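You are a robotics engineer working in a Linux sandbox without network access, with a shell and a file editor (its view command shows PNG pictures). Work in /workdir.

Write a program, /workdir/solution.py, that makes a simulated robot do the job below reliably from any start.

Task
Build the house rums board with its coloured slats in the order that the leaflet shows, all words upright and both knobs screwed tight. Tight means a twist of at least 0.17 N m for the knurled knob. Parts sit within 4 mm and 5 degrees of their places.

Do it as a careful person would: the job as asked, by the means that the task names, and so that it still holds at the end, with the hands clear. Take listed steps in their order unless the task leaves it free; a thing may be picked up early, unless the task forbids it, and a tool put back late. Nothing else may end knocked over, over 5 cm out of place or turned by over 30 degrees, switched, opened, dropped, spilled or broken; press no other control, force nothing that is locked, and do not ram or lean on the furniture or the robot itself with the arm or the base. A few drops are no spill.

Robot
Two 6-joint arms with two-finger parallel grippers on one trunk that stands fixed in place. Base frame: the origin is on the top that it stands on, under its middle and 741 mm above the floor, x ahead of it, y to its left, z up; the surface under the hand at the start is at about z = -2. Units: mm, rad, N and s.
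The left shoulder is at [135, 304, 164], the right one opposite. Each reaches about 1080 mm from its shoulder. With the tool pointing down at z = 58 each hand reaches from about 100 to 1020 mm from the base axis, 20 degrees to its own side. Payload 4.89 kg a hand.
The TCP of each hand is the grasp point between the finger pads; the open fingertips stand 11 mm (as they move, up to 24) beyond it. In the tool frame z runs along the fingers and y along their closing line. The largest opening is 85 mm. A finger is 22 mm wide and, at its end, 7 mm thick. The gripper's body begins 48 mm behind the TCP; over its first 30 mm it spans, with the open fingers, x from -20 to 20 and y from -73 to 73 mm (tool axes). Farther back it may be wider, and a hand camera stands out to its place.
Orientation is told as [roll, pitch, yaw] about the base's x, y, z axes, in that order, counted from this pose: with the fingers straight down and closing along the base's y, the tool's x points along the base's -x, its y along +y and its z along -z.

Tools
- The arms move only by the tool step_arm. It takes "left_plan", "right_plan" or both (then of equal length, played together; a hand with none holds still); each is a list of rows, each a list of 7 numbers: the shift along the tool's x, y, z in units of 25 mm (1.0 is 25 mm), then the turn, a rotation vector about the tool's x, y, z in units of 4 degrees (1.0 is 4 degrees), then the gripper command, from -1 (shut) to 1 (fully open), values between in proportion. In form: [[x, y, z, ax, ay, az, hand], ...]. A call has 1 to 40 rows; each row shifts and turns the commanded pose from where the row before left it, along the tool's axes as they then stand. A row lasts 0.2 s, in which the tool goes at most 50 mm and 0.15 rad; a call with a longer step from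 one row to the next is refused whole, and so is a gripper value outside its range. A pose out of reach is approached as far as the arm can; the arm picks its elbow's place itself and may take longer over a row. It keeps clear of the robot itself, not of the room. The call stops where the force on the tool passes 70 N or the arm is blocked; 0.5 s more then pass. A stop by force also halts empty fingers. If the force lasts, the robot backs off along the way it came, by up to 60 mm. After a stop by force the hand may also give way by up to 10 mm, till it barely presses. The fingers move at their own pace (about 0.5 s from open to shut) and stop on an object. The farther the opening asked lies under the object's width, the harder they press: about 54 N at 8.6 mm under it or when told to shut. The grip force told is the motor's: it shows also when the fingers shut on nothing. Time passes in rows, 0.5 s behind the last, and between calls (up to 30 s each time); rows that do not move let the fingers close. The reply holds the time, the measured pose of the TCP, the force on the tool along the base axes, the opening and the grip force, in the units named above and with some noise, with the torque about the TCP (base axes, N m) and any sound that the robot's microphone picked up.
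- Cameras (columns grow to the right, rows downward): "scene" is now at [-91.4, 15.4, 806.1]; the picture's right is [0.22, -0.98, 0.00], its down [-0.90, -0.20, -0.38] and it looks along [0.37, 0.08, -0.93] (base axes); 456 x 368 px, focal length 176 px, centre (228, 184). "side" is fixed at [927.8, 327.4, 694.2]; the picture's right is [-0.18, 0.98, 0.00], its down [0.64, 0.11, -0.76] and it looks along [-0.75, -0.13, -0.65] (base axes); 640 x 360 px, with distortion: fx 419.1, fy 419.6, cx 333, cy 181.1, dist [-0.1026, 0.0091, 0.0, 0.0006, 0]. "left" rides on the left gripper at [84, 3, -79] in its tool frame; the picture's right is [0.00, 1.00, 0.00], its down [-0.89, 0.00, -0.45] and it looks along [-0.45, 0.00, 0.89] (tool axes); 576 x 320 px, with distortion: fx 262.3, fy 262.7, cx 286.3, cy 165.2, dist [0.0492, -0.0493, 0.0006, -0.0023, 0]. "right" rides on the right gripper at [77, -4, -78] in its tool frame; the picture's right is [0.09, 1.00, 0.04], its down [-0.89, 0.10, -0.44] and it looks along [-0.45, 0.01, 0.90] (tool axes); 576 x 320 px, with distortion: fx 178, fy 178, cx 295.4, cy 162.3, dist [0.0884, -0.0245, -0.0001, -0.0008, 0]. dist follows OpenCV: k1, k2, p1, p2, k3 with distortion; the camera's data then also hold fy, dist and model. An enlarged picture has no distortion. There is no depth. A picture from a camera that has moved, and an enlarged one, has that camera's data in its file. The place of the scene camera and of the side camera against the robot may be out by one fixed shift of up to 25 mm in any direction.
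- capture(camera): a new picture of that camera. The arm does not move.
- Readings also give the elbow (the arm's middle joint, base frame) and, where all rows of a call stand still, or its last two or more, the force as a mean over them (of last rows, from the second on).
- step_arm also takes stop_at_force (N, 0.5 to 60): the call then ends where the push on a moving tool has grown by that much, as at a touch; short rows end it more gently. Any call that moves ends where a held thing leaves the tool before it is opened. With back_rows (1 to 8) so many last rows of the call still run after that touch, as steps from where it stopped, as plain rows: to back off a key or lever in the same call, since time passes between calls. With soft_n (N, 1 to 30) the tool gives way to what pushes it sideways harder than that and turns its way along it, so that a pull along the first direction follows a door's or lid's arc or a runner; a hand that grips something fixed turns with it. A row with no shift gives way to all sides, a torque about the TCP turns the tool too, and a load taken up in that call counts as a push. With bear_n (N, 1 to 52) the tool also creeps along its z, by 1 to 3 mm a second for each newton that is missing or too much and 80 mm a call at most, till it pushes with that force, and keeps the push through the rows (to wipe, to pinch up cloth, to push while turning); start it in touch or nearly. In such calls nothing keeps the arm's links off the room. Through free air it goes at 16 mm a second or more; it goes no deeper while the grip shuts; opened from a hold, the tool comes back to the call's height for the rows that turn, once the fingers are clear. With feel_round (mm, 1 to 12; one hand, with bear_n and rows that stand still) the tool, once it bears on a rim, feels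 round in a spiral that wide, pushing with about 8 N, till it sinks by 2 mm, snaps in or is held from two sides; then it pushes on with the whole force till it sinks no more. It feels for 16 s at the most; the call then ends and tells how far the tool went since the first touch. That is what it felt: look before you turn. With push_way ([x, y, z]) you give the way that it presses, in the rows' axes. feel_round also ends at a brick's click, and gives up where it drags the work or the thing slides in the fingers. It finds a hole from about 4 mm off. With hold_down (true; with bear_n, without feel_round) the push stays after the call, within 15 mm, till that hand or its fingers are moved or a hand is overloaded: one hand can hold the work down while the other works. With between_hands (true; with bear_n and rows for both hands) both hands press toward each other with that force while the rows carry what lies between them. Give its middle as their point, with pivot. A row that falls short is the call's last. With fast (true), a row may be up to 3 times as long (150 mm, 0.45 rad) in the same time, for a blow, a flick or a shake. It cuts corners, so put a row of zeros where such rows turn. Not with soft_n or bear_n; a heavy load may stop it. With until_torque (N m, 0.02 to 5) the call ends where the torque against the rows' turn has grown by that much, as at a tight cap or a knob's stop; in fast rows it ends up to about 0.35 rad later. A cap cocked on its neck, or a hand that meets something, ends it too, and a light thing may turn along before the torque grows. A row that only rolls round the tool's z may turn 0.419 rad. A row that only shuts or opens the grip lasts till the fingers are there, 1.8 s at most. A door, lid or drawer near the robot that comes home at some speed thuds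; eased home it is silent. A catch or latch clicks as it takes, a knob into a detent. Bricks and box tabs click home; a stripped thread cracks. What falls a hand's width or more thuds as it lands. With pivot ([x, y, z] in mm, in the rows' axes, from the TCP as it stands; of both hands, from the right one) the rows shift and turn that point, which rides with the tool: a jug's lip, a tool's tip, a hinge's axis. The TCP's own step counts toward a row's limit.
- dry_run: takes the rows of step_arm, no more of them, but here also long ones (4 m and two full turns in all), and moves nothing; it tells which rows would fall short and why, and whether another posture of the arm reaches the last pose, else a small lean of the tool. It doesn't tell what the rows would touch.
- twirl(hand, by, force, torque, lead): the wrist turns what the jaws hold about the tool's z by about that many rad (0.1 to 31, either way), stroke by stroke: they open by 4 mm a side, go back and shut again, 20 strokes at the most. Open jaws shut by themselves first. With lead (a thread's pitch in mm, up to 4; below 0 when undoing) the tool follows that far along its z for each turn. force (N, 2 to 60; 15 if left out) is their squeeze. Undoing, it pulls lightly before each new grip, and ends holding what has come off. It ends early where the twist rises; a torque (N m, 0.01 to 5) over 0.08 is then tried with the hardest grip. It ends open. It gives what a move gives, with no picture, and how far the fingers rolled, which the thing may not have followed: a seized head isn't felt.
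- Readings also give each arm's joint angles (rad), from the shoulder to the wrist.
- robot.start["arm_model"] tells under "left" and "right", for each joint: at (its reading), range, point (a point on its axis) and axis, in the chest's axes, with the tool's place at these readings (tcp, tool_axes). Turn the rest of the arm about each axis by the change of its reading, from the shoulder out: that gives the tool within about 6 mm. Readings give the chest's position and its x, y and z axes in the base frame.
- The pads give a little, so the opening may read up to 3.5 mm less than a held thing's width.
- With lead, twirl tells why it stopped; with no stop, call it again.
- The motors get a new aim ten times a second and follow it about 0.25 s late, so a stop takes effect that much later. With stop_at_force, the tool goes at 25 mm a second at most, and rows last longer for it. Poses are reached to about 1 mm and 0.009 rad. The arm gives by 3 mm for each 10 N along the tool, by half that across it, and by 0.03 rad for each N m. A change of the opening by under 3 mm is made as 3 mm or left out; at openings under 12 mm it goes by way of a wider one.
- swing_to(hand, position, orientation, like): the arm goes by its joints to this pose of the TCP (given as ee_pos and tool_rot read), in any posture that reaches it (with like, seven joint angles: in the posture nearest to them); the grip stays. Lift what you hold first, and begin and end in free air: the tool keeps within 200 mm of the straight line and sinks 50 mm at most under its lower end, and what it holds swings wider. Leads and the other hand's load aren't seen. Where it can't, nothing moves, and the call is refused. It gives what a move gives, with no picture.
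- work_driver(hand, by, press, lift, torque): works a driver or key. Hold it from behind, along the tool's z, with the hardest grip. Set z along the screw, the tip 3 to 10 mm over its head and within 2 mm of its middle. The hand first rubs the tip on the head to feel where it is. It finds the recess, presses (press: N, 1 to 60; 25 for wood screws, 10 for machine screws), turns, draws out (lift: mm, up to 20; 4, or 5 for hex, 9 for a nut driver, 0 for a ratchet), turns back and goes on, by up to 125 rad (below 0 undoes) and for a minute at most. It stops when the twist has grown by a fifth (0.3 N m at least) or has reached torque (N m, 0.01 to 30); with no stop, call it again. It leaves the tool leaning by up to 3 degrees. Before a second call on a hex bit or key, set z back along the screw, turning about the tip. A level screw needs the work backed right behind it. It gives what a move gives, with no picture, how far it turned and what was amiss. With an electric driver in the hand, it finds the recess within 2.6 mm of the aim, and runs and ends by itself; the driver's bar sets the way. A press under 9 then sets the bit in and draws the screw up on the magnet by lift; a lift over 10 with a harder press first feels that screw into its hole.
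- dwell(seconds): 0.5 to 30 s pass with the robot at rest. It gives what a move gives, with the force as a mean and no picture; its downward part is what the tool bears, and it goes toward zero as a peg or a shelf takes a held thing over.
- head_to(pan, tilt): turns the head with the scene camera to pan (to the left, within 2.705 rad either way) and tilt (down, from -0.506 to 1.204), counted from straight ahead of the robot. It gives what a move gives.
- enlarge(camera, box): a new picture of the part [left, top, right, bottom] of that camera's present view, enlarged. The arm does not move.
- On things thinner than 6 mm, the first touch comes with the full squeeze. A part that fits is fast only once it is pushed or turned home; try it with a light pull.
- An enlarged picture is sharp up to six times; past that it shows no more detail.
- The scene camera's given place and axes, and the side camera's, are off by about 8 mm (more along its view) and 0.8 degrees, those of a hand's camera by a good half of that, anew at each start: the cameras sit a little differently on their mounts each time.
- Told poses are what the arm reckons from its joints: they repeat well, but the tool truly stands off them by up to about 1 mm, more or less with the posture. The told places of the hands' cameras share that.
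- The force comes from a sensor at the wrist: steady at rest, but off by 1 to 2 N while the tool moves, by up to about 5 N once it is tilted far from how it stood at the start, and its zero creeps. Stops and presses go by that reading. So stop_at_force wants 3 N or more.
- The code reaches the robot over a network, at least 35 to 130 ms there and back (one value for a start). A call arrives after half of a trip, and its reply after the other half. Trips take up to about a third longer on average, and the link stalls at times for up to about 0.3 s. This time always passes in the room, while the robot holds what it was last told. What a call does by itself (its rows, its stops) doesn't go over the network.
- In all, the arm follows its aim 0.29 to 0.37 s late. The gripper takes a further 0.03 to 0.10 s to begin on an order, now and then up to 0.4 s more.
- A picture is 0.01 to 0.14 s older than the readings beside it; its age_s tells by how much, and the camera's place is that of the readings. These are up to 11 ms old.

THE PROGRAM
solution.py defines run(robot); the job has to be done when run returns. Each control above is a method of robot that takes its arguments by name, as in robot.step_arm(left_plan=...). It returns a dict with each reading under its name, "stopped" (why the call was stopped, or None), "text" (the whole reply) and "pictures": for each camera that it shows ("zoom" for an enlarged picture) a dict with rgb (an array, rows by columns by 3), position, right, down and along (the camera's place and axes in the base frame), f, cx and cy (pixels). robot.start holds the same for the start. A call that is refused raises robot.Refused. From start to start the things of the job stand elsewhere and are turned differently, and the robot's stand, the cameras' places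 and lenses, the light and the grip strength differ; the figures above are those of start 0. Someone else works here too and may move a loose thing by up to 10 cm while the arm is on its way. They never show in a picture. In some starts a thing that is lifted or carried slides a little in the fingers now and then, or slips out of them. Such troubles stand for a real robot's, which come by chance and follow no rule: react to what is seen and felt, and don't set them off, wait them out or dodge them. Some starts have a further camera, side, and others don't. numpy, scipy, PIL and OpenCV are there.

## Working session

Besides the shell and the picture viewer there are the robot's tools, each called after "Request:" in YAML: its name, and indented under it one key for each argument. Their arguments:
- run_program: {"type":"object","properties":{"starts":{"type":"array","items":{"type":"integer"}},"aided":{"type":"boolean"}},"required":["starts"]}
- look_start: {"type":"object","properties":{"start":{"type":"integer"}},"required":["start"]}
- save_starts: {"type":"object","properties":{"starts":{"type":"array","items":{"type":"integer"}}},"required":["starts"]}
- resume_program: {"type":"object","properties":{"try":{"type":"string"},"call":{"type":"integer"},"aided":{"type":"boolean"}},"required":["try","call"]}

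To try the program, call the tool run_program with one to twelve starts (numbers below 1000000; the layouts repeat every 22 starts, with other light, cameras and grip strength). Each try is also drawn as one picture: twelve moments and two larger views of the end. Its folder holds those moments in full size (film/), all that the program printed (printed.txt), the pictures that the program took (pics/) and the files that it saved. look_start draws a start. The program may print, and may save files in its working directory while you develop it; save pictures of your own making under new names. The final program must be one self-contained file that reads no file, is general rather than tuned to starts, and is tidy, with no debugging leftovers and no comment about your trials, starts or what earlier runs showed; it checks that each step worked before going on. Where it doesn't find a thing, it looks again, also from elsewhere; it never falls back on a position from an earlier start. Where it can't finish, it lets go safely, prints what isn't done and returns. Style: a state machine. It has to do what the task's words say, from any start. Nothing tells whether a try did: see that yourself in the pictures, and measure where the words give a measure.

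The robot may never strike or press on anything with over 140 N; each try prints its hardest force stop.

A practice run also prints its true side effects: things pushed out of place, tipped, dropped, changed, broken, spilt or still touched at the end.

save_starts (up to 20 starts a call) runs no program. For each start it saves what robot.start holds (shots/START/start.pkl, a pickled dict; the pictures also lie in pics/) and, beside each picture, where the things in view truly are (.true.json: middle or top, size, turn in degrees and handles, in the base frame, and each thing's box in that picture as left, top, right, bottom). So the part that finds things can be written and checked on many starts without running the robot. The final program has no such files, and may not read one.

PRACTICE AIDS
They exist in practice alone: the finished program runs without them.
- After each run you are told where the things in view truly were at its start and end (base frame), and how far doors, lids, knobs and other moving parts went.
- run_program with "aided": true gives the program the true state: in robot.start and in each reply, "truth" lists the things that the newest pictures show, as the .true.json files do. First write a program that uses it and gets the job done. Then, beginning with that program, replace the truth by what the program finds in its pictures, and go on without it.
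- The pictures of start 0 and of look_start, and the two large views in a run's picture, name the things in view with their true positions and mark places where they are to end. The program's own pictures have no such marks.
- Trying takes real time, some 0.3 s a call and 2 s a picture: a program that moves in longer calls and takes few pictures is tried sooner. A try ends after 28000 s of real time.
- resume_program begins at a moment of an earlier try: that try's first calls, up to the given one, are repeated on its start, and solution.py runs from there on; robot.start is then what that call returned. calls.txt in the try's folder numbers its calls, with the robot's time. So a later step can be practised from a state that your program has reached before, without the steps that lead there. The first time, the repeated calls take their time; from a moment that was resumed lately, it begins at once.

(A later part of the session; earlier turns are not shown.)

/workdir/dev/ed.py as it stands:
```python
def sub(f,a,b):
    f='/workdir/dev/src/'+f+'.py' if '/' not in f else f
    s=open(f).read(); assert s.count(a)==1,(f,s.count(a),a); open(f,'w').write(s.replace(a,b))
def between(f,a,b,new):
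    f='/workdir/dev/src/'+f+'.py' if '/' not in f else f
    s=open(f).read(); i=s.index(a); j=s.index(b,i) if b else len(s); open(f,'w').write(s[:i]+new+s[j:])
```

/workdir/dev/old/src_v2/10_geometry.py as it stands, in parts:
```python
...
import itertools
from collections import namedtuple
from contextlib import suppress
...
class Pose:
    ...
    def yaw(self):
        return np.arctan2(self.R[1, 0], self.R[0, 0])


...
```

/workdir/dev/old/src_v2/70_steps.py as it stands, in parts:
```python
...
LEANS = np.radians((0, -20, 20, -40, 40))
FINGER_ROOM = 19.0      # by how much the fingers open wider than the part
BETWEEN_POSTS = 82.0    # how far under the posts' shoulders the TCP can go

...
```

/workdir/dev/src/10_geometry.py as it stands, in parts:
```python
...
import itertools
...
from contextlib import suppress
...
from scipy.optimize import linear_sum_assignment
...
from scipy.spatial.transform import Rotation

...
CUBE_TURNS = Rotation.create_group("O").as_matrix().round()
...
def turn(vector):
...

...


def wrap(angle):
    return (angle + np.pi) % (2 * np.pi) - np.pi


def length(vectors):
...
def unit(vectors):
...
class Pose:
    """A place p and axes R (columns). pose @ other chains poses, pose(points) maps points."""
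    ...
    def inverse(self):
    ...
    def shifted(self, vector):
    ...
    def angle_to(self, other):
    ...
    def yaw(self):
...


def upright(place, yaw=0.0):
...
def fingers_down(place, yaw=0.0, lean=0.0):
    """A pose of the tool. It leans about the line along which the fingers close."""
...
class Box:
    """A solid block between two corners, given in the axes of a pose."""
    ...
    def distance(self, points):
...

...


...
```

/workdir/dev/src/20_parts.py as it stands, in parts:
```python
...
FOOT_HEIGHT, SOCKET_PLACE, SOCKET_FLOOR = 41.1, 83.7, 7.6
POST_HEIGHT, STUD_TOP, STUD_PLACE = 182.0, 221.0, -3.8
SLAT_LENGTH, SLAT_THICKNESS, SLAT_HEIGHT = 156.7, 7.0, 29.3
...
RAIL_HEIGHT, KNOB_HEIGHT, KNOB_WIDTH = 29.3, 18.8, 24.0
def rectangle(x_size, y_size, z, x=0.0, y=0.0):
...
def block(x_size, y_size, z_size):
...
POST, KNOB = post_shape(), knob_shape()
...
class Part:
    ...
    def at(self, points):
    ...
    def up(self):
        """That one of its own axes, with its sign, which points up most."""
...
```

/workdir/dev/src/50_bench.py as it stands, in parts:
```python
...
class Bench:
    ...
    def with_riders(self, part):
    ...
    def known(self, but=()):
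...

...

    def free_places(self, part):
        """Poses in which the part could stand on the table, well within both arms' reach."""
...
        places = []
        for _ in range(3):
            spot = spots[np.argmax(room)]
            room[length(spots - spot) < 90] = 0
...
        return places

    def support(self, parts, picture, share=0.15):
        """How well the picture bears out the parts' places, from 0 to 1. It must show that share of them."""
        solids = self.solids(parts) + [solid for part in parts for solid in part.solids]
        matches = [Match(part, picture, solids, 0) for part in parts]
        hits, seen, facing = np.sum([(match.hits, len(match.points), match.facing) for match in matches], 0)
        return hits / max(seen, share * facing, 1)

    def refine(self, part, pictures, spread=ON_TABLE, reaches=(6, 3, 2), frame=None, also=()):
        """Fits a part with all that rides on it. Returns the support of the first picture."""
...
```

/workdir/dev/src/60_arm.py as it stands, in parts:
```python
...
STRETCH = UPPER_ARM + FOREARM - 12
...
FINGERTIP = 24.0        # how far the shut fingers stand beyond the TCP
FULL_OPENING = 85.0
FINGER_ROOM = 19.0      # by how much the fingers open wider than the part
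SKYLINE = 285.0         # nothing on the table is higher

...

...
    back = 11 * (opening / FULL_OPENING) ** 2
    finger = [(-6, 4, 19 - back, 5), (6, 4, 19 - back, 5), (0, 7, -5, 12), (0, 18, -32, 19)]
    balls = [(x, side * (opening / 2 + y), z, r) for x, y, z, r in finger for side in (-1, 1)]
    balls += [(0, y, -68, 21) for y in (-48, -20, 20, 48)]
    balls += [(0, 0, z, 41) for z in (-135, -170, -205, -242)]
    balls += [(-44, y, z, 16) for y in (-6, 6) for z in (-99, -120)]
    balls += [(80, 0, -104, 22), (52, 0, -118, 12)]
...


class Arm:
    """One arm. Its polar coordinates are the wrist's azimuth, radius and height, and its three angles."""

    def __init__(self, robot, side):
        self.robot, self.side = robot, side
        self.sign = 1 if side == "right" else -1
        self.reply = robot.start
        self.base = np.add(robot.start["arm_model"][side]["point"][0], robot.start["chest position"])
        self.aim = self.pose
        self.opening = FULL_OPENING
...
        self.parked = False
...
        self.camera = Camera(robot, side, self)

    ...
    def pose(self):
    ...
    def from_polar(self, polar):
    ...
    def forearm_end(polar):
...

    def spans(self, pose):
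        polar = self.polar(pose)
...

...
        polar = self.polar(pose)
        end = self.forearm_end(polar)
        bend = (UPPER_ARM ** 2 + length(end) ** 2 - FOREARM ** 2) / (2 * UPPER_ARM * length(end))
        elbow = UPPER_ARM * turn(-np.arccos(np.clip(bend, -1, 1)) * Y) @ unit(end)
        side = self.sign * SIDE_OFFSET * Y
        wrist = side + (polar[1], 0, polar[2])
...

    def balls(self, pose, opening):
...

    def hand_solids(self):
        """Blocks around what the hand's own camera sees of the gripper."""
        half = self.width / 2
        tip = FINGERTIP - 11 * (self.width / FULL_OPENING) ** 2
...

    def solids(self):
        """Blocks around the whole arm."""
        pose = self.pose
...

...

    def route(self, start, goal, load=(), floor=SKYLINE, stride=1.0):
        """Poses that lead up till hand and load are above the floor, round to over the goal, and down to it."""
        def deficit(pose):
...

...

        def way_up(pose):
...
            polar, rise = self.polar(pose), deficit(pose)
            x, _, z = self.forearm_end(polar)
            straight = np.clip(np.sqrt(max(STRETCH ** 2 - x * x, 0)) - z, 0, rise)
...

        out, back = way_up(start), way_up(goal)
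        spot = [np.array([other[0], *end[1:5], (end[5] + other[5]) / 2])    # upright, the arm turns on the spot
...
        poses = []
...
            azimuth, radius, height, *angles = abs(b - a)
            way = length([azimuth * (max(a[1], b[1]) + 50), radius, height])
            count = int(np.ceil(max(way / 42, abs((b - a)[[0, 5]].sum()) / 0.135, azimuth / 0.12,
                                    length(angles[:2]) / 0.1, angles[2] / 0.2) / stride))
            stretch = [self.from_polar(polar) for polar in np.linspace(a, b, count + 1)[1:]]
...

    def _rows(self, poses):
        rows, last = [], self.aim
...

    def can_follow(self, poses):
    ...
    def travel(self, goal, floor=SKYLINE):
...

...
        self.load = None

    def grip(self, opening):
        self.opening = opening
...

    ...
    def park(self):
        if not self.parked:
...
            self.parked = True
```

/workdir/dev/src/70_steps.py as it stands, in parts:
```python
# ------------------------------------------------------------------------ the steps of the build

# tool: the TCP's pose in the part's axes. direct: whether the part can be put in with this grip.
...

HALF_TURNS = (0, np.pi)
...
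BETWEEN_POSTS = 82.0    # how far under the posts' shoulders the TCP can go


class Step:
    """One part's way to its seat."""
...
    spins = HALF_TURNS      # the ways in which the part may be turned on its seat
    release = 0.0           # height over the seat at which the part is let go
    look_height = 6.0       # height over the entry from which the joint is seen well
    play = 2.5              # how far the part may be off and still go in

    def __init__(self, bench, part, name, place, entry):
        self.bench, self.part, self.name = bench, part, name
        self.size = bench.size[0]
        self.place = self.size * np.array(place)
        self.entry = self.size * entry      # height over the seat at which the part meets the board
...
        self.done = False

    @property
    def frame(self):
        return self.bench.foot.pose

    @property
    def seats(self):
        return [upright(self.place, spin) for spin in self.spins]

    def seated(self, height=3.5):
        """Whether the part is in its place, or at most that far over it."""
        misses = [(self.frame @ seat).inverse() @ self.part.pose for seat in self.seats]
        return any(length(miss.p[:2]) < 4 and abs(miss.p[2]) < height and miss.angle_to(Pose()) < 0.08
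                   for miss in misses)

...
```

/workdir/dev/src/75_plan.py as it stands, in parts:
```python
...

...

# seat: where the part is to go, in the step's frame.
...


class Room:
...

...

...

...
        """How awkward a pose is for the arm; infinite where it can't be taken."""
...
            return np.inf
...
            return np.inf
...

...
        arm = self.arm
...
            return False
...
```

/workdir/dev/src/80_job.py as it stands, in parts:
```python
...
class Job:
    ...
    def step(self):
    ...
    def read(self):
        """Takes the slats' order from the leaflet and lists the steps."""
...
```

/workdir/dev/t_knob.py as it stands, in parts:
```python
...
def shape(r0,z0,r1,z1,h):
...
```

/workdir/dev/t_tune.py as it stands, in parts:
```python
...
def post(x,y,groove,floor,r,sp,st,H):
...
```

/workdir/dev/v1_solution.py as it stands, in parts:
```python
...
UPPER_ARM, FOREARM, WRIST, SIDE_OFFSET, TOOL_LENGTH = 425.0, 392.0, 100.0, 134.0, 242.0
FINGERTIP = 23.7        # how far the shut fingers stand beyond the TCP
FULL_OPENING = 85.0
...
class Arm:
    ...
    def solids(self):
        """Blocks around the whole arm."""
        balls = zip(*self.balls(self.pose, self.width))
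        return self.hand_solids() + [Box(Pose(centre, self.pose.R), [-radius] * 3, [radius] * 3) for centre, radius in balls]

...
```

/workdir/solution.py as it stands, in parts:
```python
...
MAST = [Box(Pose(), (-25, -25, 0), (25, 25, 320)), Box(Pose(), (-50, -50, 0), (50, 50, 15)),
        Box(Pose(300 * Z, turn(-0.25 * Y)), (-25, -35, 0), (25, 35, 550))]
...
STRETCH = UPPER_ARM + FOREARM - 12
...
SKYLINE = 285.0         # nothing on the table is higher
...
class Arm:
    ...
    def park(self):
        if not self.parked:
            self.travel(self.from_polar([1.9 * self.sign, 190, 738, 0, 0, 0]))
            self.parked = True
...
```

```bash
cd /workdir/dev && python - <<'EOF'
from ed import *
sub('10_geometry','from collections import namedtuple','from collections import Counter, namedtuple')
sub('10_geometry','from scipy.spatial.transform','from scipy.spatial.distance import cdist\nfrom scipy.spatial.transform')
sub('10_geometry','''def wrap(angle):''','''def bearing(vector):
    return np.arctan2(vector[1], vector[0])


def wrap(angle):''')
sub('10_geometry','return np.arctan2(self.R[1, 0], self.R[0, 0])','return bearing(self.R[:, 0])')
s=open('src/10_geometry.py').read().rstrip('\n')+'''


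def clearance(balls, boxes):
    """How far each ball, a centre and a radius, is from the nearest block."""
    return np.min([box.distance(balls[:, :3]) for box in boxes], 0) - balls[:, 3]


def spacing(balls, others):
    """How far each ball is from the nearest of the others."""
    return (cdist(balls[:, :3], others[:, :3]) - others[:, 3]).min(1) - balls[:, 3]


'''
open('src/10_geometry.py','w').write(s)

between('60_arm','def hand_balls','class Arm:','''def hand_balls(pose, opening, load=()):
    """Balls that fill the gripper, and the points of its load, which are given in the tool's axes."""
    back = 11 * (opening / FULL_OPENING) ** 2
    finger = [(-6, 4, 19 - back, 5), (6, 4, 19 - back, 5), (0, 7, -5, 12), (0, 18, -32, 19)]
    balls = [(x, side * (opening / 2 + y), z, r) for x, y, z, r in finger for side in (-1, 1)]
    balls += [(0, y, -68, 21) for y in (-48, -20, 20, 48)]
    balls += [(0, 0, z, 41) for z in (-135, -170, -205, -242)]
    balls += [(-44, y, z, 16) for y in (-6, 6) for z in (-99, -120)]
    balls += [(80, 0, -104, 22), (52, 0, -118, 12)]
    balls = np.vstack([balls, np.pad(np.reshape(load, (-1, 3)), ((0, 0), (0, 1)))])
    return np.column_stack([pose(balls[:, :3]), balls[:, 3]])


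''')
sub('60_arm','''        self.load = None
        self.parked = False
        self.camera''','''        self.load = self.hold = None        # the part in the fingers, and the grip on it
        self.rest = self.from_polar([1.9 * self.sign, 190, 738, 0, 0, 0])
        self.parked = False
        self.partner = None
        self.camera''')
between('60_arm','    def spans(self, pose):','    def hand_solids','''    def spans(self, pose):
        polar = self.polar(pose)
        return polar[1] > 130 and length(self.forearm_end(polar)) < STRETCH and all(abs(polar[3:]) < WRIST_RANGES)

    def link_balls(self, pose):
        """Balls that fill the arm's five links, from its column to the wrist."""
        polar = self.polar(pose)
        end = self.forearm_end(polar)
        bend = (UPPER_ARM ** 2 + length(end) ** 2 - FOREARM ** 2) / (2 * UPPER_ARM * length(end))
        elbow = UPPER_ARM * turn(-np.arccos(np.clip(bend, -1, 1)) * Y) @ unit(end)
        side = self.sign * SIDE_OFFSET * Y
        wrist = side + (polar[1], 0, polar[2])
        starts = [-150 * Z, side, elbow, end - 0.1 * side, wrist + 1.15 * (end + side - wrist)]
        centres = np.linspace(starts, [0 * Z, elbow + side, end, end + side, wrist], 9, axis=1)
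        return np.dstack([upright(self.base, polar[0])(centres), np.outer((62, 62, 45, 43, 43), np.ones(9))])

    def balls(self, pose, opening):
        return np.vstack([hand_balls(pose, opening), *self.link_balls(pose)])

''')
sub('60_arm','''        balls = zip(*self.balls(self.pose, self.width))
        return self.hand_solids() + [Box(Pose(centre, self.pose.R), [-r] * 3, [r] * 3) for centre, r in balls if r > 15]''',
'''        pose = self.pose
        return self.hand_solids() + [Box(Pose(centre, pose.R), [-radius] * 3, [radius] * 3)
                                     for *centre, radius in self.balls(pose, self.width) if radius > 15]''')
sub('60_arm','FINGERTIP = 24.0','WRIST_RANGES = (2.3, 1.2, 2.95)\nFINGERTIP = 24.0')
between('60_arm','    def route(self','    def _rows','''    def route(self, start, goal, load=(), floor=SKYLINE, stride=1.0):
        """Poses that lead up till hand and load are above the floor, round to over the goal, and down to it."""
        def deficit(pose):
            balls = hand_balls(pose, 0, load)
            return max(0, floor - (balls[:, 2] - balls[:, 3]).min())

        def is_upright(polar):
            return polar[1] < 200 and polar[2] > 720

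        def way_up(pose):
            """A stretched arm has to draw in as it rises. A load is taken away from the arm's own links."""
            polar, rise = self.polar(pose), deficit(pose)
            x, _, z = self.forearm_end(polar)
            straight = np.clip(np.sqrt(max(STRETCH ** 2 - x * x, 0)) - z, 0, rise)
            outward = max(0, 380 - polar[1]) if len(load) and rise else 0
            outward = min(outward, np.sqrt(max(STRETCH ** 2 - (z + rise) ** 2, 0)) - x)
            return [polar, polar + (0, 0, straight, 0, 0, 0), polar + (0, outward, rise, 0, 0, 0)]

        out, back = way_up(start), way_up(goal)
        spot = [np.array([other[0], *end[1:5], (end[5] + other[5]) / 2])    # upright, the arm turns on the spot
                for end, other in ((out[2], back[2]), (back[2], out[2])) if is_upright(end)]
        poses = []
        for leg, (a, b) in enumerate(itertools.pairwise([*out, *spot, *back[::-1]])):
            azimuth, radius, height, *angles = abs(b - a)
            way = length([azimuth * (max(a[1], b[1]) + 50), radius, height])
            count = int(np.ceil(max(way / 42, abs((b - a)[[0, 5]].sum()) / 0.135, azimuth / 0.12,
                                    length(angles[:2]) / 0.1, angles[2] / 0.2) / stride))
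            stretch = [self.from_polar(polar) for polar in np.linspace(a, b, count + 1)[1:]]
            aloft = 2 <= leg <= 2 + len(spot)
            poses += [pose.shifted(deficit(pose) * Z) for pose in stretch] if aloft else stretch
        return [*poses[:-1], goal]

''')
sub('60_arm','''    def grip(self, opening):''','''    def let_go(self):
        self.grip(min(self.width + FINGER_ROOM, FULL_OPENING))
        self.load = None

    def grip(self, opening):''')
sub('60_arm','self.travel(self.from_polar([1.9 * self.sign, 190, 738, 0, 0, 0]))','self.travel(self.rest)')
sub('60_arm','SKYLINE = 285.0','FINGER_ROOM = 19.0      # by how much the fingers open wider than the part\nSKYLINE = 285.0')

between('50_bench','    def gaps(self','    def support','''    def obstacles(self, but=()):
        table = Box(Pose(self.table * Z), (-2000, -2000, -500), (2000, 2000, 0))
        return [table, *MAST, *(hull for part in self.known(but) for hull in part.hulls)]

    def free_places(self, part):
        """Poses in which the part could stand on the table, well within both arms' reach."""
        spots = np.array(list(itertools.product(range(160, 500, 20), range(-300, 301, 20), [self.table], [0])))
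        spots, things = spots[length(abs(spots) - (60, 420, 0, 0)) > 290], self.obstacles([part])[1:]
        room = np.minimum(clearance(spots, things), clearance(spots + (0, 0, 150, 30), things))
        places = []
        for _ in range(3):
            spot = spots[np.argmax(room)]
            room[length(spots - spot) < 90] = 0
            places += [upright(spot[:3], yaw) for yaw in np.radians(range(0, 360, 45))]
        return places

''')

open('src/70_steps.py','w').write('''# ------------------------------------------------------------------------ the steps of the build

# tool: the TCP's pose in the part's axes. direct: whether the part can be put in with this grip.
Grip = namedtuple("Grip", "tool width direct")

HALF_TURNS = (0, np.pi)
LEANS = np.radians((0, -15, 15, -30, 30, 45))
BETWEEN_POSTS = 82.0    # how far under the posts' shoulders the TCP can go


class Step:
    """One part's way to its seat."""
    anchors = ()            # the points of the part at which it may be gripped
    spins = HALF_TURNS      # the ways in which the part may be turned on its seat
    release = 0.0           # height over the seat at which the part is let go
    look_height = 6.0       # height over the entry from which the joint is seen well
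    play = 2.5              # how far the part may be off and still go in

    def __init__(self, bench, part, name, place, entry):
        self.bench, self.part, self.name = bench, part, name
        self.size = bench.size[0]
        self.place = self.size * np.array(place)
        self.entry = self.size * entry      # height over the seat at which the part meets the board
        self.grips = list(self.list_grips())
        self.failures = Counter()           # by arm, grip and target
        self.done = False

    @property
    def frame(self):
        return self.bench.foot.pose

    @property
    def seats(self):
        return [upright(self.place, spin) for spin in self.spins]

    def seated(self, height=3.5):
        """Whether the part is in its place, or at most that far over it."""
        misses = [(self.frame @ seat).inverse() @ self.part.pose for seat in self.seats]
        return any(length(miss.p[:2]) < 4 and abs(miss.p[2]) < height and miss.angle_to(Pose()) < 0.08
                   for miss in misses)

    def list_grips(self):
        """Grips from all sides. The fingertips stay short of the faces that they point at: those may lie on something."""
        low, high = self.size * self.part.shape.low, self.size * self.part.shape.high
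        for anchor, axes, lean in itertools.product(self.anchors, CUBE_TURNS, LEANS):
            width = abs(axes[:, 1]) @ (high - low)
            tool = Pose(self.size * np.array(anchor), axes @ turn(lean * Y)) @ Pose((12 - FINGERTIP) * Z)
            tips, way, margin = tool(rectangle(22, 0, FINGERTIP)), tool.R[:, 2], self.tip_margin(width)
            tool = tool.shifted(np.maximum(low + margin - tips.min(0), 0) * (way < -0.1)
                                + np.minimum(high - margin - tips.max(0), 0) * (way > 0.1))
            if width + FINGER_ROOM < FULL_OPENING:
                yield Grip(tool, width, self.suits(tool))

    def tip_margin(self, width):
        return 2.5

    def suits(self, tool):
        return tool.R[2, 2] < -0.99

    def postures(self, grip):
        """How the part may be set on the table, on its way."""
        return [Pose()]

    def joint(self):
        """Points around what is to be seen as the part goes in."""
        return self.part.corners

    def fit_joint(self, views, also):
        self.bench.refine(self.bench.foot, views, (1, 1, 0, 0, 0, 0), (3, 2, 1), also=also)


class PostStep(Step):
    anchors = [(0, 0, POST_HEIGHT - 16), (0, 0, POST_HEIGHT / 2), (0, 0, POST_HEIGHT / 4)]
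    play = 0.9

    def __init__(self, bench, part, name, side):
        super().__init__(bench, part, name, (side * SOCKET_PLACE, 0, SOCKET_FLOOR), FOOT_HEIGHT - SOCKET_FLOOR)
        self.spins = (np.pi if side > 0 else 0,)

    def suits(self, tool):
        return tool.R[2, 2] < -0.95 and tool.p[2] > 0.8 * POST_HEIGHT

    def joint(self):
        return self.part.at(rectangle(40, 40, -5))


class SlatStep(Step):
    OFFSET = 19.5       # held this far off its middle, the slat lets gripper and camera in between the posts
    HEM = 11.5          # fingers on its faces stay this far from its lower edge, which stands in a slot
    anchors = [(x, 0, SLAT_HEIGHT / 2) for x in (-65, -45, -OFFSET, OFFSET, 45, 65)]

    def __init__(self, bench, part, name, row):
        height = FOOT_HEIGHT + row * SLAT_HEIGHT
        super().__init__(bench, part, name, (0, 0, height), SOCKET_FLOOR + POST_HEIGHT - height)
        self.release = max(0.0, self.entry - BETWEEN_POSTS - FINGERTIP - self.HEM)

    def list_grips(self):
        """By its thin edges it can only be taken squarely."""
        return (grip for grip in super().list_grips() if grip.width < 15 or abs(grip.tool.R[1, 2]) > 0.99)

    def tip_margin(self, width):
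        return self.HEM if width < 15 else 1.2

    def suits(self, tool):
        return super().suits(tool) and abs(tool.p @ tool.R[:, 0] + self.size * self.OFFSET) < 1


class RailStep(Step):
    anchors = [(x, 0, RAIL_HEIGHT / 2) for x in (0, -60, 60)]

    def __init__(self, bench, part, name):
        super().__init__(bench, part, name, (0, 0, SOCKET_FLOOR + POST_HEIGHT), STUD_TOP - POST_HEIGHT)

    def suits(self, tool):
        return tool.R[2, 2] < -0.95 and abs(tool.p[0]) < 10


class KnobStep(Step):
    anchors = [(0, 0, KNOB_HEIGHT / 2)]
    spins = np.radians(range(0, 360, 30))
    look_height = 28.0
    play = 1.8

    def __init__(self, bench, part, name, post):
        self.post = post
        thread = STUD_TOP - POST_HEIGHT - RAIL_HEIGHT
        super().__init__(bench, part, name, -thread * Z, thread)

    @property
    def frame(self):
        return Pose(self.post.at(np.array([STUD_PLACE, 0, STUD_TOP])))

    def seated(self, height=3.5):
        miss = self.part.pose.p - self.frame(self.place)
        return length(miss[:2]) < 6 and abs(miss[2]) < height

    def list_grips(self):
        return (grip._replace(tool=upright(0 * Z, spin) @ grip.tool)
                for grip in super().list_grips() for spin in self.spins[:3])

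    def postures(self, grip):
        """A knob that is upside down is turned over by way of its side."""
        if self.part.up[2] >= 0:
            return [Pose()]
        return [Pose(self.size * KNOB_WIDTH / 2 * Z, turn(side * np.pi / 2 * grip.tool.R[:, 1])) for side in (-1, 1)]

    def joint(self):
        return np.vstack([self.part.corners, self.frame(rectangle(30, 30, -10))])

    def fit_joint(self, views, also):
        """The rail can hold a post aslant in its socket."""
        super().fit_joint(views[1:], also)
        self.bench.refine(self.post, views, (0, 0, 0, 0.015, 0.015, 0), (5, 3, 1.5, 1), self.post.pose)


''')

open('src/75_plan.py','w').write('''# ------------------------------------------------------------------------------------ planning

HOVER = Pose(-75 * Z)       # from this far behind its grip a part is looked at
MEETING_PLACES = np.array([(450, -80, 430), (450, 80, 430), (350, 0, 430.0)])
BOARD, OTHER_HAND, TABLE = TARGETS = "board", "other hand", "table"

# seat: where the part is to go, in the step's frame.
Plan = namedtuple("Plan", "arm grip target seat")


class Room:
    """What an arm has to keep clear of: some blocks, itself, and the other arm, parked unless its balls are given."""

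    def __init__(self, arm, boxes, partner=None):
        self.arm, self.boxes, self.alone = arm, boxes, partner is None
        self.partner = arm.partner.balls(arm.partner.rest, FULL_OPENING) if self.alone else partner

    def gaps(self, pose, opening, load):
        hand, links = hand_balls(pose, opening, load), self.arm.link_balls(pose)
        moving = np.vstack([hand, *links[1:]])
        return np.concatenate([clearance(moving, self.boxes), spacing(moving, self.partner) - 6,
                               spacing(np.vstack([hand, links[4]]), np.vstack(links[:3])) - 8])

    def strain(self, pose, opening=FULL_OPENING, load=()):
        """How awkward a pose is for the arm; infinite where it can't be taken."""
        if not (self.arm.spans(pose) and self.arm.spans(pose @ HOVER)):
            return np.inf
        gaps = self.gaps(pose, opening, load)
        if gaps.min() < 1:
            return np.inf
        _, radius, _, _, roll, twist = self.arm.polar(pose)
        return (np.maximum(1 - gaps / 25, 0) ** 2).sum() + ((radius - 480) / 300) ** 2 + roll ** 4 + (twist / 3) ** 4

    def reaches(self, goal, *further, load=(), start=None):
        """Whether the way is open from the start, or from where the arm is, to the goal and straight on from there."""
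        arm = self.arm
        if any(self.gaps(pose, 0, load).min() < 0 for pose in arm.route(start or arm.aim, goal, load)[:-1]):
            return False
        if self.alone:
            arm.partner.park()
        return arm.can_follow([*arm.route(arm.aim, goal, load, stride=3), *further])


class Planner:
    """Picks the arm, the grip and the seat for a step's part, as things stand."""

    def __init__(self, step):
        bench, self.step, self.part = step.bench, step, step.part
        self.obstacles = bench.obstacles()
        self.others = bench.obstacles([self.part])
        self.beside_board = bench.obstacles([self.part, *bench.with_riders(bench.foot)])
        self.free_places = bench.free_places(self.part)

    def seats(self, arm, grip, target):
        if target == BOARD:
            return self.step.seats if grip.direct else []
        if target == TABLE:
            places = [place @ posture for place in self.free_places for posture in self.step.postures(grip)]
        elif self.part.shape is KNOB:       # too small for two hands
            places = []
        else:       # the hand that gives points away from its shoulder
            middle = Pose(-self.part.size * self.part.shape.core.mean(0))
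            places = [upright(spot, arm.polar(fingers_down(spot))[0] - bearing(grip.tool.R[:, 2]) + aside) @ middle
                      for spot in MEETING_PLACES for aside in (-0.7, -0.35, 0, 0.35, 0.7)]
        return [self.step.frame.inverse() @ place for place in places]

    def delivery(self, plan):
        """The tool's pose just over the seat, and the part's points in the tool's axes."""
        local = self.part.local if self.part.holder is plan.arm else plan.grip.tool.inverse()
        height = max(3.0, self.step.release * (plan.target == BOARD))
        return self.step.frame @ plan.seat.shifted(height * Z) @ local.inverse(), local(self.part.skin)

    def rooms(self, arm, target, giver):
        """For the way to the part, and for the way with it."""
        return Room(arm, self.obstacles, giver), Room(arm, self.beside_board if target == BOARD else self.others)

    def options(self, arm, target, pose, giver=None):
        """Yields cost and plan of each way to move the part from that pose. giver: balls of an arm that holds it out."""
        before, after = self.rooms(arm, target, giver)
        held = self.part.holder is arm
        for grip in [arm.hold] if held else (grip for grip in self.step.grips if grip.direct or target != BOARD):
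            pick, opening, failures = pose @ grip.tool, grip.width + FINGER_ROOM, self.step.failures[arm, grip, target]
            lean = np.arccos(np.clip(-pick.R[2, 2], -1, 1))
            if failures > 1 or not held and (lean > 1.35 or abs(pick.R[2, 1]) > 0.7):
                continue
            cost = 0 if held else 3 * (lean + failures) + before.strain(pick, opening)
            for seat in self.seats(arm, grip, target) if np.isfinite(cost) else ():
                plan = Plan(arm, grip, target, seat)
                place, load = self.delivery(plan)
                total = cost + after.strain(place, opening, load)
                if target == OTHER_HAND and np.isfinite(total):
                    sequels = self.options(arm.partner, BOARD, self.step.frame @ seat, arm.balls(place, opening))
                    total += min(map(first, sequels), default=np.inf)
                if np.isfinite(total):
                    yield total, plan

    def best(self, arms, target, giver=None):
        """The easiest plan whose ways are open, or None."""
        blocked = set()
        options = [option for arm in arms for option in self.options(arm, target, self.part.pose, giver)]
        for _, plan in sorted(options, key=first):
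            if plan[:2] in blocked:
                continue
            before, after = self.rooms(plan.arm, target, giver)
            pick = None if self.part.holder is plan.arm else self.part.pose @ plan.grip.tool
            place, load = self.delivery(plan)
            if pick and not before.reaches(pick @ HOVER, pick):
                blocked.add(plan[:2])
            elif giver is not None or after.reaches(place, load=load, start=pick):
                return plan
        return None


''')
EOF
grep -n "refine slat" ../runs/022_start0/log.txt | tail -12 | cut -c1-150; grep -h -A14 "== check slat" ../runs/022_start*/log.txt | grep "refine slat" | awk '{print $3}' | sort -n | tr '\n' ' '; echo; for p in post rail knob; do grep -h -A14 "== check $p" ../runs/022_start*/log.txt | grep "refine $p" | awk '{print $3}' | sort -n | tr '\n' ' '; echo; done
```

```text
334:   refine slat 0.93 moved [ 0.4 -0.8  8.4] [-0.3 -1.8 -0.3] ERR [-1.5 -0.5 -1.4] yaw 0.0 tilt est 1.8 true 0 hibi
335:   refine slat 0.49 moved [ 1.6 -0.6 -4.1] [-0.6  0.5 -0. ] ERR [  0.5  -0.  -18.9] yaw 0.3 tilt est 0.7 true 0 hibi
340:   refine slat 0.94 moved [ 2.   0.2 -0.6] [-0.  -0.7  0. ] ERR [-0.4 -1.2 -1.4] yaw -0.4 tilt est 0.6 true 2 hibi
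341:   refine slat 0.95 moved [2.3 0.2 3.5] [ 0.  -1.4  0. ] ERR [-0.3 -1.2 -2.3] yaw -0.4 tilt est 1.4 true 2 hibi
342:   refine slat 0.94 moved [2.5 0.2 7.6] [ 0.1 -2.   0. ] ERR [-0.3 -1.2 -3.2] yaw -0.4 tilt est 1.9 true 2 hibi
343:   refine slat 0.51 moved [2.7 0.6 0.5] [ 0.2 -0.4  0.1] ERR [  0.3  -0.9 -15.3] yaw -0.4 tilt est 0.4 true 2 hibi
356:   refine slat 0.91 moved [-0.   0.3 -0.3] [-0.2 -0.  -0.1] ERR [-0.1 -1.4  1. ] yaw -0.6 tilt est 0.2 true 0 hibi
515:   refine slat 0.97 moved [-0.  -1.1 -1.9] [0.  0.1 0. ] ERR [ 0.6 -2.7 -2.3] yaw -0.7 tilt est 0.1 true 0 bana
516:   refine slat 0.97 moved [-0.  -0.9 -1.3] [0.  0.1 0. ] ERR [-0.5 -3.  -1.9] yaw -0.6 tilt est 0.1 true 0 coff
517:   refine slat 0.94 moved [-0.1 -0.3 -0.7] [0.2 0.3 0.1] ERR [-0.8 -2.6 -0.7] yaw -0.8 tilt est 0.3 true 0 coco
518:   refine slat 0.98 moved [-0.1 -0.2 -0.7] [-0.   0.2  0.1] ERR [-0.4 -3.1 -0.2] yaw -0.7 tilt est 0.3 true 0 mint
519:   refine slat 0.98 moved [-0.  -0.2 -0.5] [-0.   0.2  0.1] ERR [ 1.2 -2.   0.5] yaw -0.7 tilt est 0.3 true 0 hibi
block 0.18 0.47 0.60 0.64 0.74 0.75 0.76 0.79 0.80 0.80 0.80 0.81 0.82 0.82 0.82 0.82 0.83 0.83 0.83 0.84 0.84 0.84 0.84 0.84 0.84 0.85 0.85 0.85 0.85 0.86 0.86 0.86 0.86 0.86 0.86 0.86 0.86 0.87 0.87 0.87 0.87 0.87 0.88 0.88 0.88 0.88 0.88 0.88 0.89 0.89 0.89 0.89 0.89 0.89 0.89 0.89 0.89 0.90 0.90 0.90 0.90 0.90 0.90 0.90 0.90 0.91 0.91 0.91 0.91 0.91 0.91 0.91 0.91 0.92 0.92 0.92 0.92 0.92 0.92 0.92 0.92 0.92 0.92 0.92 0.92 0.93 0.93 0.93 0.93 0.93 0.93 0.94 0.94 0.94 0.94 0.94 0.94 0.94 0.94 0.95 0.95 0.95 0.95 0.95 0.95 0.95 0.95 0.95 0.95 0.95 0.95 0.96 0.96 0.96 0.96 0.96 0.96 0.96 0.97 0.97 
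0.48 0.49 0.51 0.52 0.52 0.52 0.53 0.56 0.60 0.61 0.61 0.64 0.64 0.66 0.67 0.69 0.69 0.70 0.70 0.70 0.70 0.70 0.71 0.72 0.72 0.72 0.73 0.73 0.73 0.74 0.74 0.74 0.74 0.75 0.75 0.76 0.76 0.77 0.78 0.79 0.79 0.80 0.80 0.80 0.82 0.82 0.83 0.83 0.83 0.84 0.84 0.85 0.86 0.86 0.87 
0.74 0.74 0.75 0.78 0.78 0.79 0.84 
0.56 0.61 0.64 0.64 0.66 0.66 0.67 0.67 0.71 0.73 0.73 0.74 0.74 0.75 0.76 0.84 0.86 0.87 0.88 0.88 0.90 0.90 0.91 0.91 0.91 0.91 
```

```bash
cd /workdir && ls dev/src
grep -h -A14 "== check slat" runs/022_start*/log.txt | grep "refine slat 0.[0-7]" | cut -c1-150; sed -n '/== check post 2/,/== choose/p' runs/022_start{0,1,7,9,10,12,13,15,19,20,21,8}/log.txt | grep "refine post" | cut -c1-140; sed -n '/== check post 1/,/== choose/p' runs/022_start{0,1,7,9,10,12,13,15,19,20,21,8}/log.txt | grep "refine post" | cut -c1-140
```

```text
10_geometry.py
20_parts.py
30_camera.py
40_fit.py
50_bench.py
60_arm.py
70_steps.py
75_plan.py
80_job.py
   refine slat 0.76 moved [-0.3 -0.  -0. ] [0.  0.  0.1] ERR [-1.9  0.   0.5] yaw 0.3 tilt est 0.0 true 0 bana
   refine slat 0.75 moved [ 0.4 -0.6 -0. ] [0.  0.  0.2] ERR [-1.2  0.1  0.5] yaw 0.3 tilt est 0.0 true 0 bana
   refine slat 0.79 moved [-0.  -0.7  0.6] [ 0.   0.1 -0.1] ERR [ 1.4 -0.9  1.1] yaw 0.7 tilt est 0.1 true 0 hibi
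   refine slat 0.47 moved [-0.1 -1.5 -0.6] [ 0.2 -0.   0.3] ERR [-0.1 -0.5 30.5] yaw 0.3 tilt est 0.2 true 0 bana
   refine slat 0.64 moved [ 0.2  0.2 -0. ] [0.  0.  0.2] ERR [ 0.4 -0.8  0.4] yaw 0.3 tilt est 0.0 true 0 coff
   refine slat 0.60 moved [-0.2  0.1 -0. ] [0.  0.  0.1] ERR [ 0.3 -0.5  0.4] yaw 0.4 tilt est 0.0 true 0 coff
   refine slat 0.18 moved [-4.9 -0.6 -1.2] [-0.1 -0.1  0.3] ERR [-6.1 -0.3 30.4] yaw 0.6 tilt est 0.1 true 0 coff
   refine slat 0.74 moved [ 0.1  0.  -0.2] [ 0.3 -0.   0. ] ERR [-0.2  0.3  0.3] yaw 0.0 tilt est 0.3 true 0 hibi
   refine post 0.75 moved [ 0.  -0.  -0.2] [-0.  -0.1  0.1] ERR [-0.3  0.4  0.2] yaw -0.4 tilt est 0.1 true 0 groo
   refine post 0.72 moved [ 0.6  0.2 -0.8] [ 0.  -0.3  0.3] ERR [ 0.9  0.2 -1.3] yaw 0.1 tilt est 0.3 true 0 groo
   refine post 0.74 moved [ 0.4  0.2 -0.5] [ 0.  -0.2  0.2] ERR [ 0.  -0.8  0.3] yaw -0.3 tilt est 0.2 true 0 groo
   refine post 0.66 moved [ 0.4  0.1 -0.3] [ 0.  -0.3  0.3] ERR [0.  0.4 0.1] yaw 0.6 tilt est 0.3 true 0 groo
   refine post 0.74 moved [ 0.3 -0.1  0.2] [-0.  -0.3  0.1] ERR [-0.3  0.4  0.1] yaw -0.0 tilt est 0.3 true 0 groo
   refine post 0.76 moved [ 0.3  0.1 -0.3] [ 0.  -0.2  0.4] ERR [-0.4  0.7  0.2] yaw -0.2 tilt est 0.2 true 0 groo
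   refine post 0.71 moved [ 0.6 -0.2 -0. ] [-0.1 -0.3 -0.1] ERR [-0.7  0.6  1.1] yaw -0.8 tilt est 0.3 true 0 groo
   refine post 0.77 moved [ 0.3  0.1 -0.1] [-0.  -0.3  0.4] ERR [-0.6 -0.8 -0.2] yaw 0.3 tilt est 0.3 true 0 groo
   refine post 0.70 moved [ 0.7  0.3 -0.5] [ 0.1 -0.3 -0.1] ERR [1.6 0.2 0. ] yaw 0.1 tilt est 0.3 true 0 groo
   refine post 0.74 moved [ 0.3  0.1 -0.4] [ 0.1 -0.1 -0. ] ERR [ 0.5 -0.6  0.3] yaw 0.2 tilt est 0.2 true 0 groo
   refine post 0.73 moved [ 0.4  0.1 -1.2] [-0.  -0.1  0.3] ERR [ 0.2 -1.5 -0.6] yaw -0.3 tilt est 0.1 true 0 groo
   refine post 0.70 moved [ 0.5 -0.2 -0.6] [-0.2 -0.5  0.1] ERR [ 2.   0.5 -0.7] yaw 0.6 tilt est 0.5 true 0 groo
   refine post 0.73 moved [-0.4  0.2 -0.5] [0.  0.2 0.2] ERR [-0.4  1.7 -0.2] yaw -0.2 tilt est 0.2 true 0 groo
   refine post 0.72 moved [-0.  -0.2  0. ] [-0.1  0.   0.1] ERR [-1.6  0.7 -0.5] yaw -0.1 tilt est 0.1 true 0 groo
   refine post 0.74 moved [-0.5 -0.2  0.4] [-0.1  0.2 -0.3] ERR [0.1 0.8 1.2] yaw 0.2 tilt est 0.3 true 0 groo
   refine post 0.69 moved [ 0.7 -0.1 -0.6] [ 0.  -0.3 -0.2] ERR [ 0.6  0.2 -0.2] yaw -0.2 tilt est 0.3 true 0 groo
   refine post 0.73 moved [0.1 0.  0.7] [-0.  -0.  -0.1] ERR [ 0.1 -0.9  0.6] yaw -0.2 tilt est 0.0 true 0 groo
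   refine post 0.69 moved [ 0.6 -0.   0. ] [-0.  -0.3 -0.3] ERR [0.1 0.7 0.5] yaw -1.0 tilt est 0.3 true 0 groo
   refine post 0.70 moved [ 0.2 -0.2 -0.5] [-0.1 -0.1  0. ] ERR [ 0.  -0.2  0.6] yaw -0.6 tilt est 0.1 true 0 groo
   refine post 0.70 moved [0.5 0.  0.1] [-0.  -0.3 -0.3] ERR [ 0.9 -0.2 -0. ] yaw -0.4 tilt est 0.3 true 0 groo
   refine post 0.64 moved [-0.   0.1 -0.3] [ 0.   0.1 -0.4] ERR [-0.3 -0.3  0.2] yaw -0.4 tilt est 0.1 true 0 groo
   refine post 0.67 moved [ 0.4 -0.2  0.1] [-0.1 -0.2  0.4] ERR [0.3 0.3 0.8] yaw 0.5 tilt est 0.2 true 0 groo
   refine post 0.75 moved [ 0.1 -0.1 -0.2] [-0.1 -0.1  0.3] ERR [0.3 2.5 0.4] yaw -0.6 tilt est 0.1 true 0 groo
   refine post 0.70 moved [ 0.1 -0.3  0.1] [-0.2 -0.1  0. ] ERR [-0.9  0.3  0.1] yaw 0.1 tilt est 0.2 true 0 groo
```

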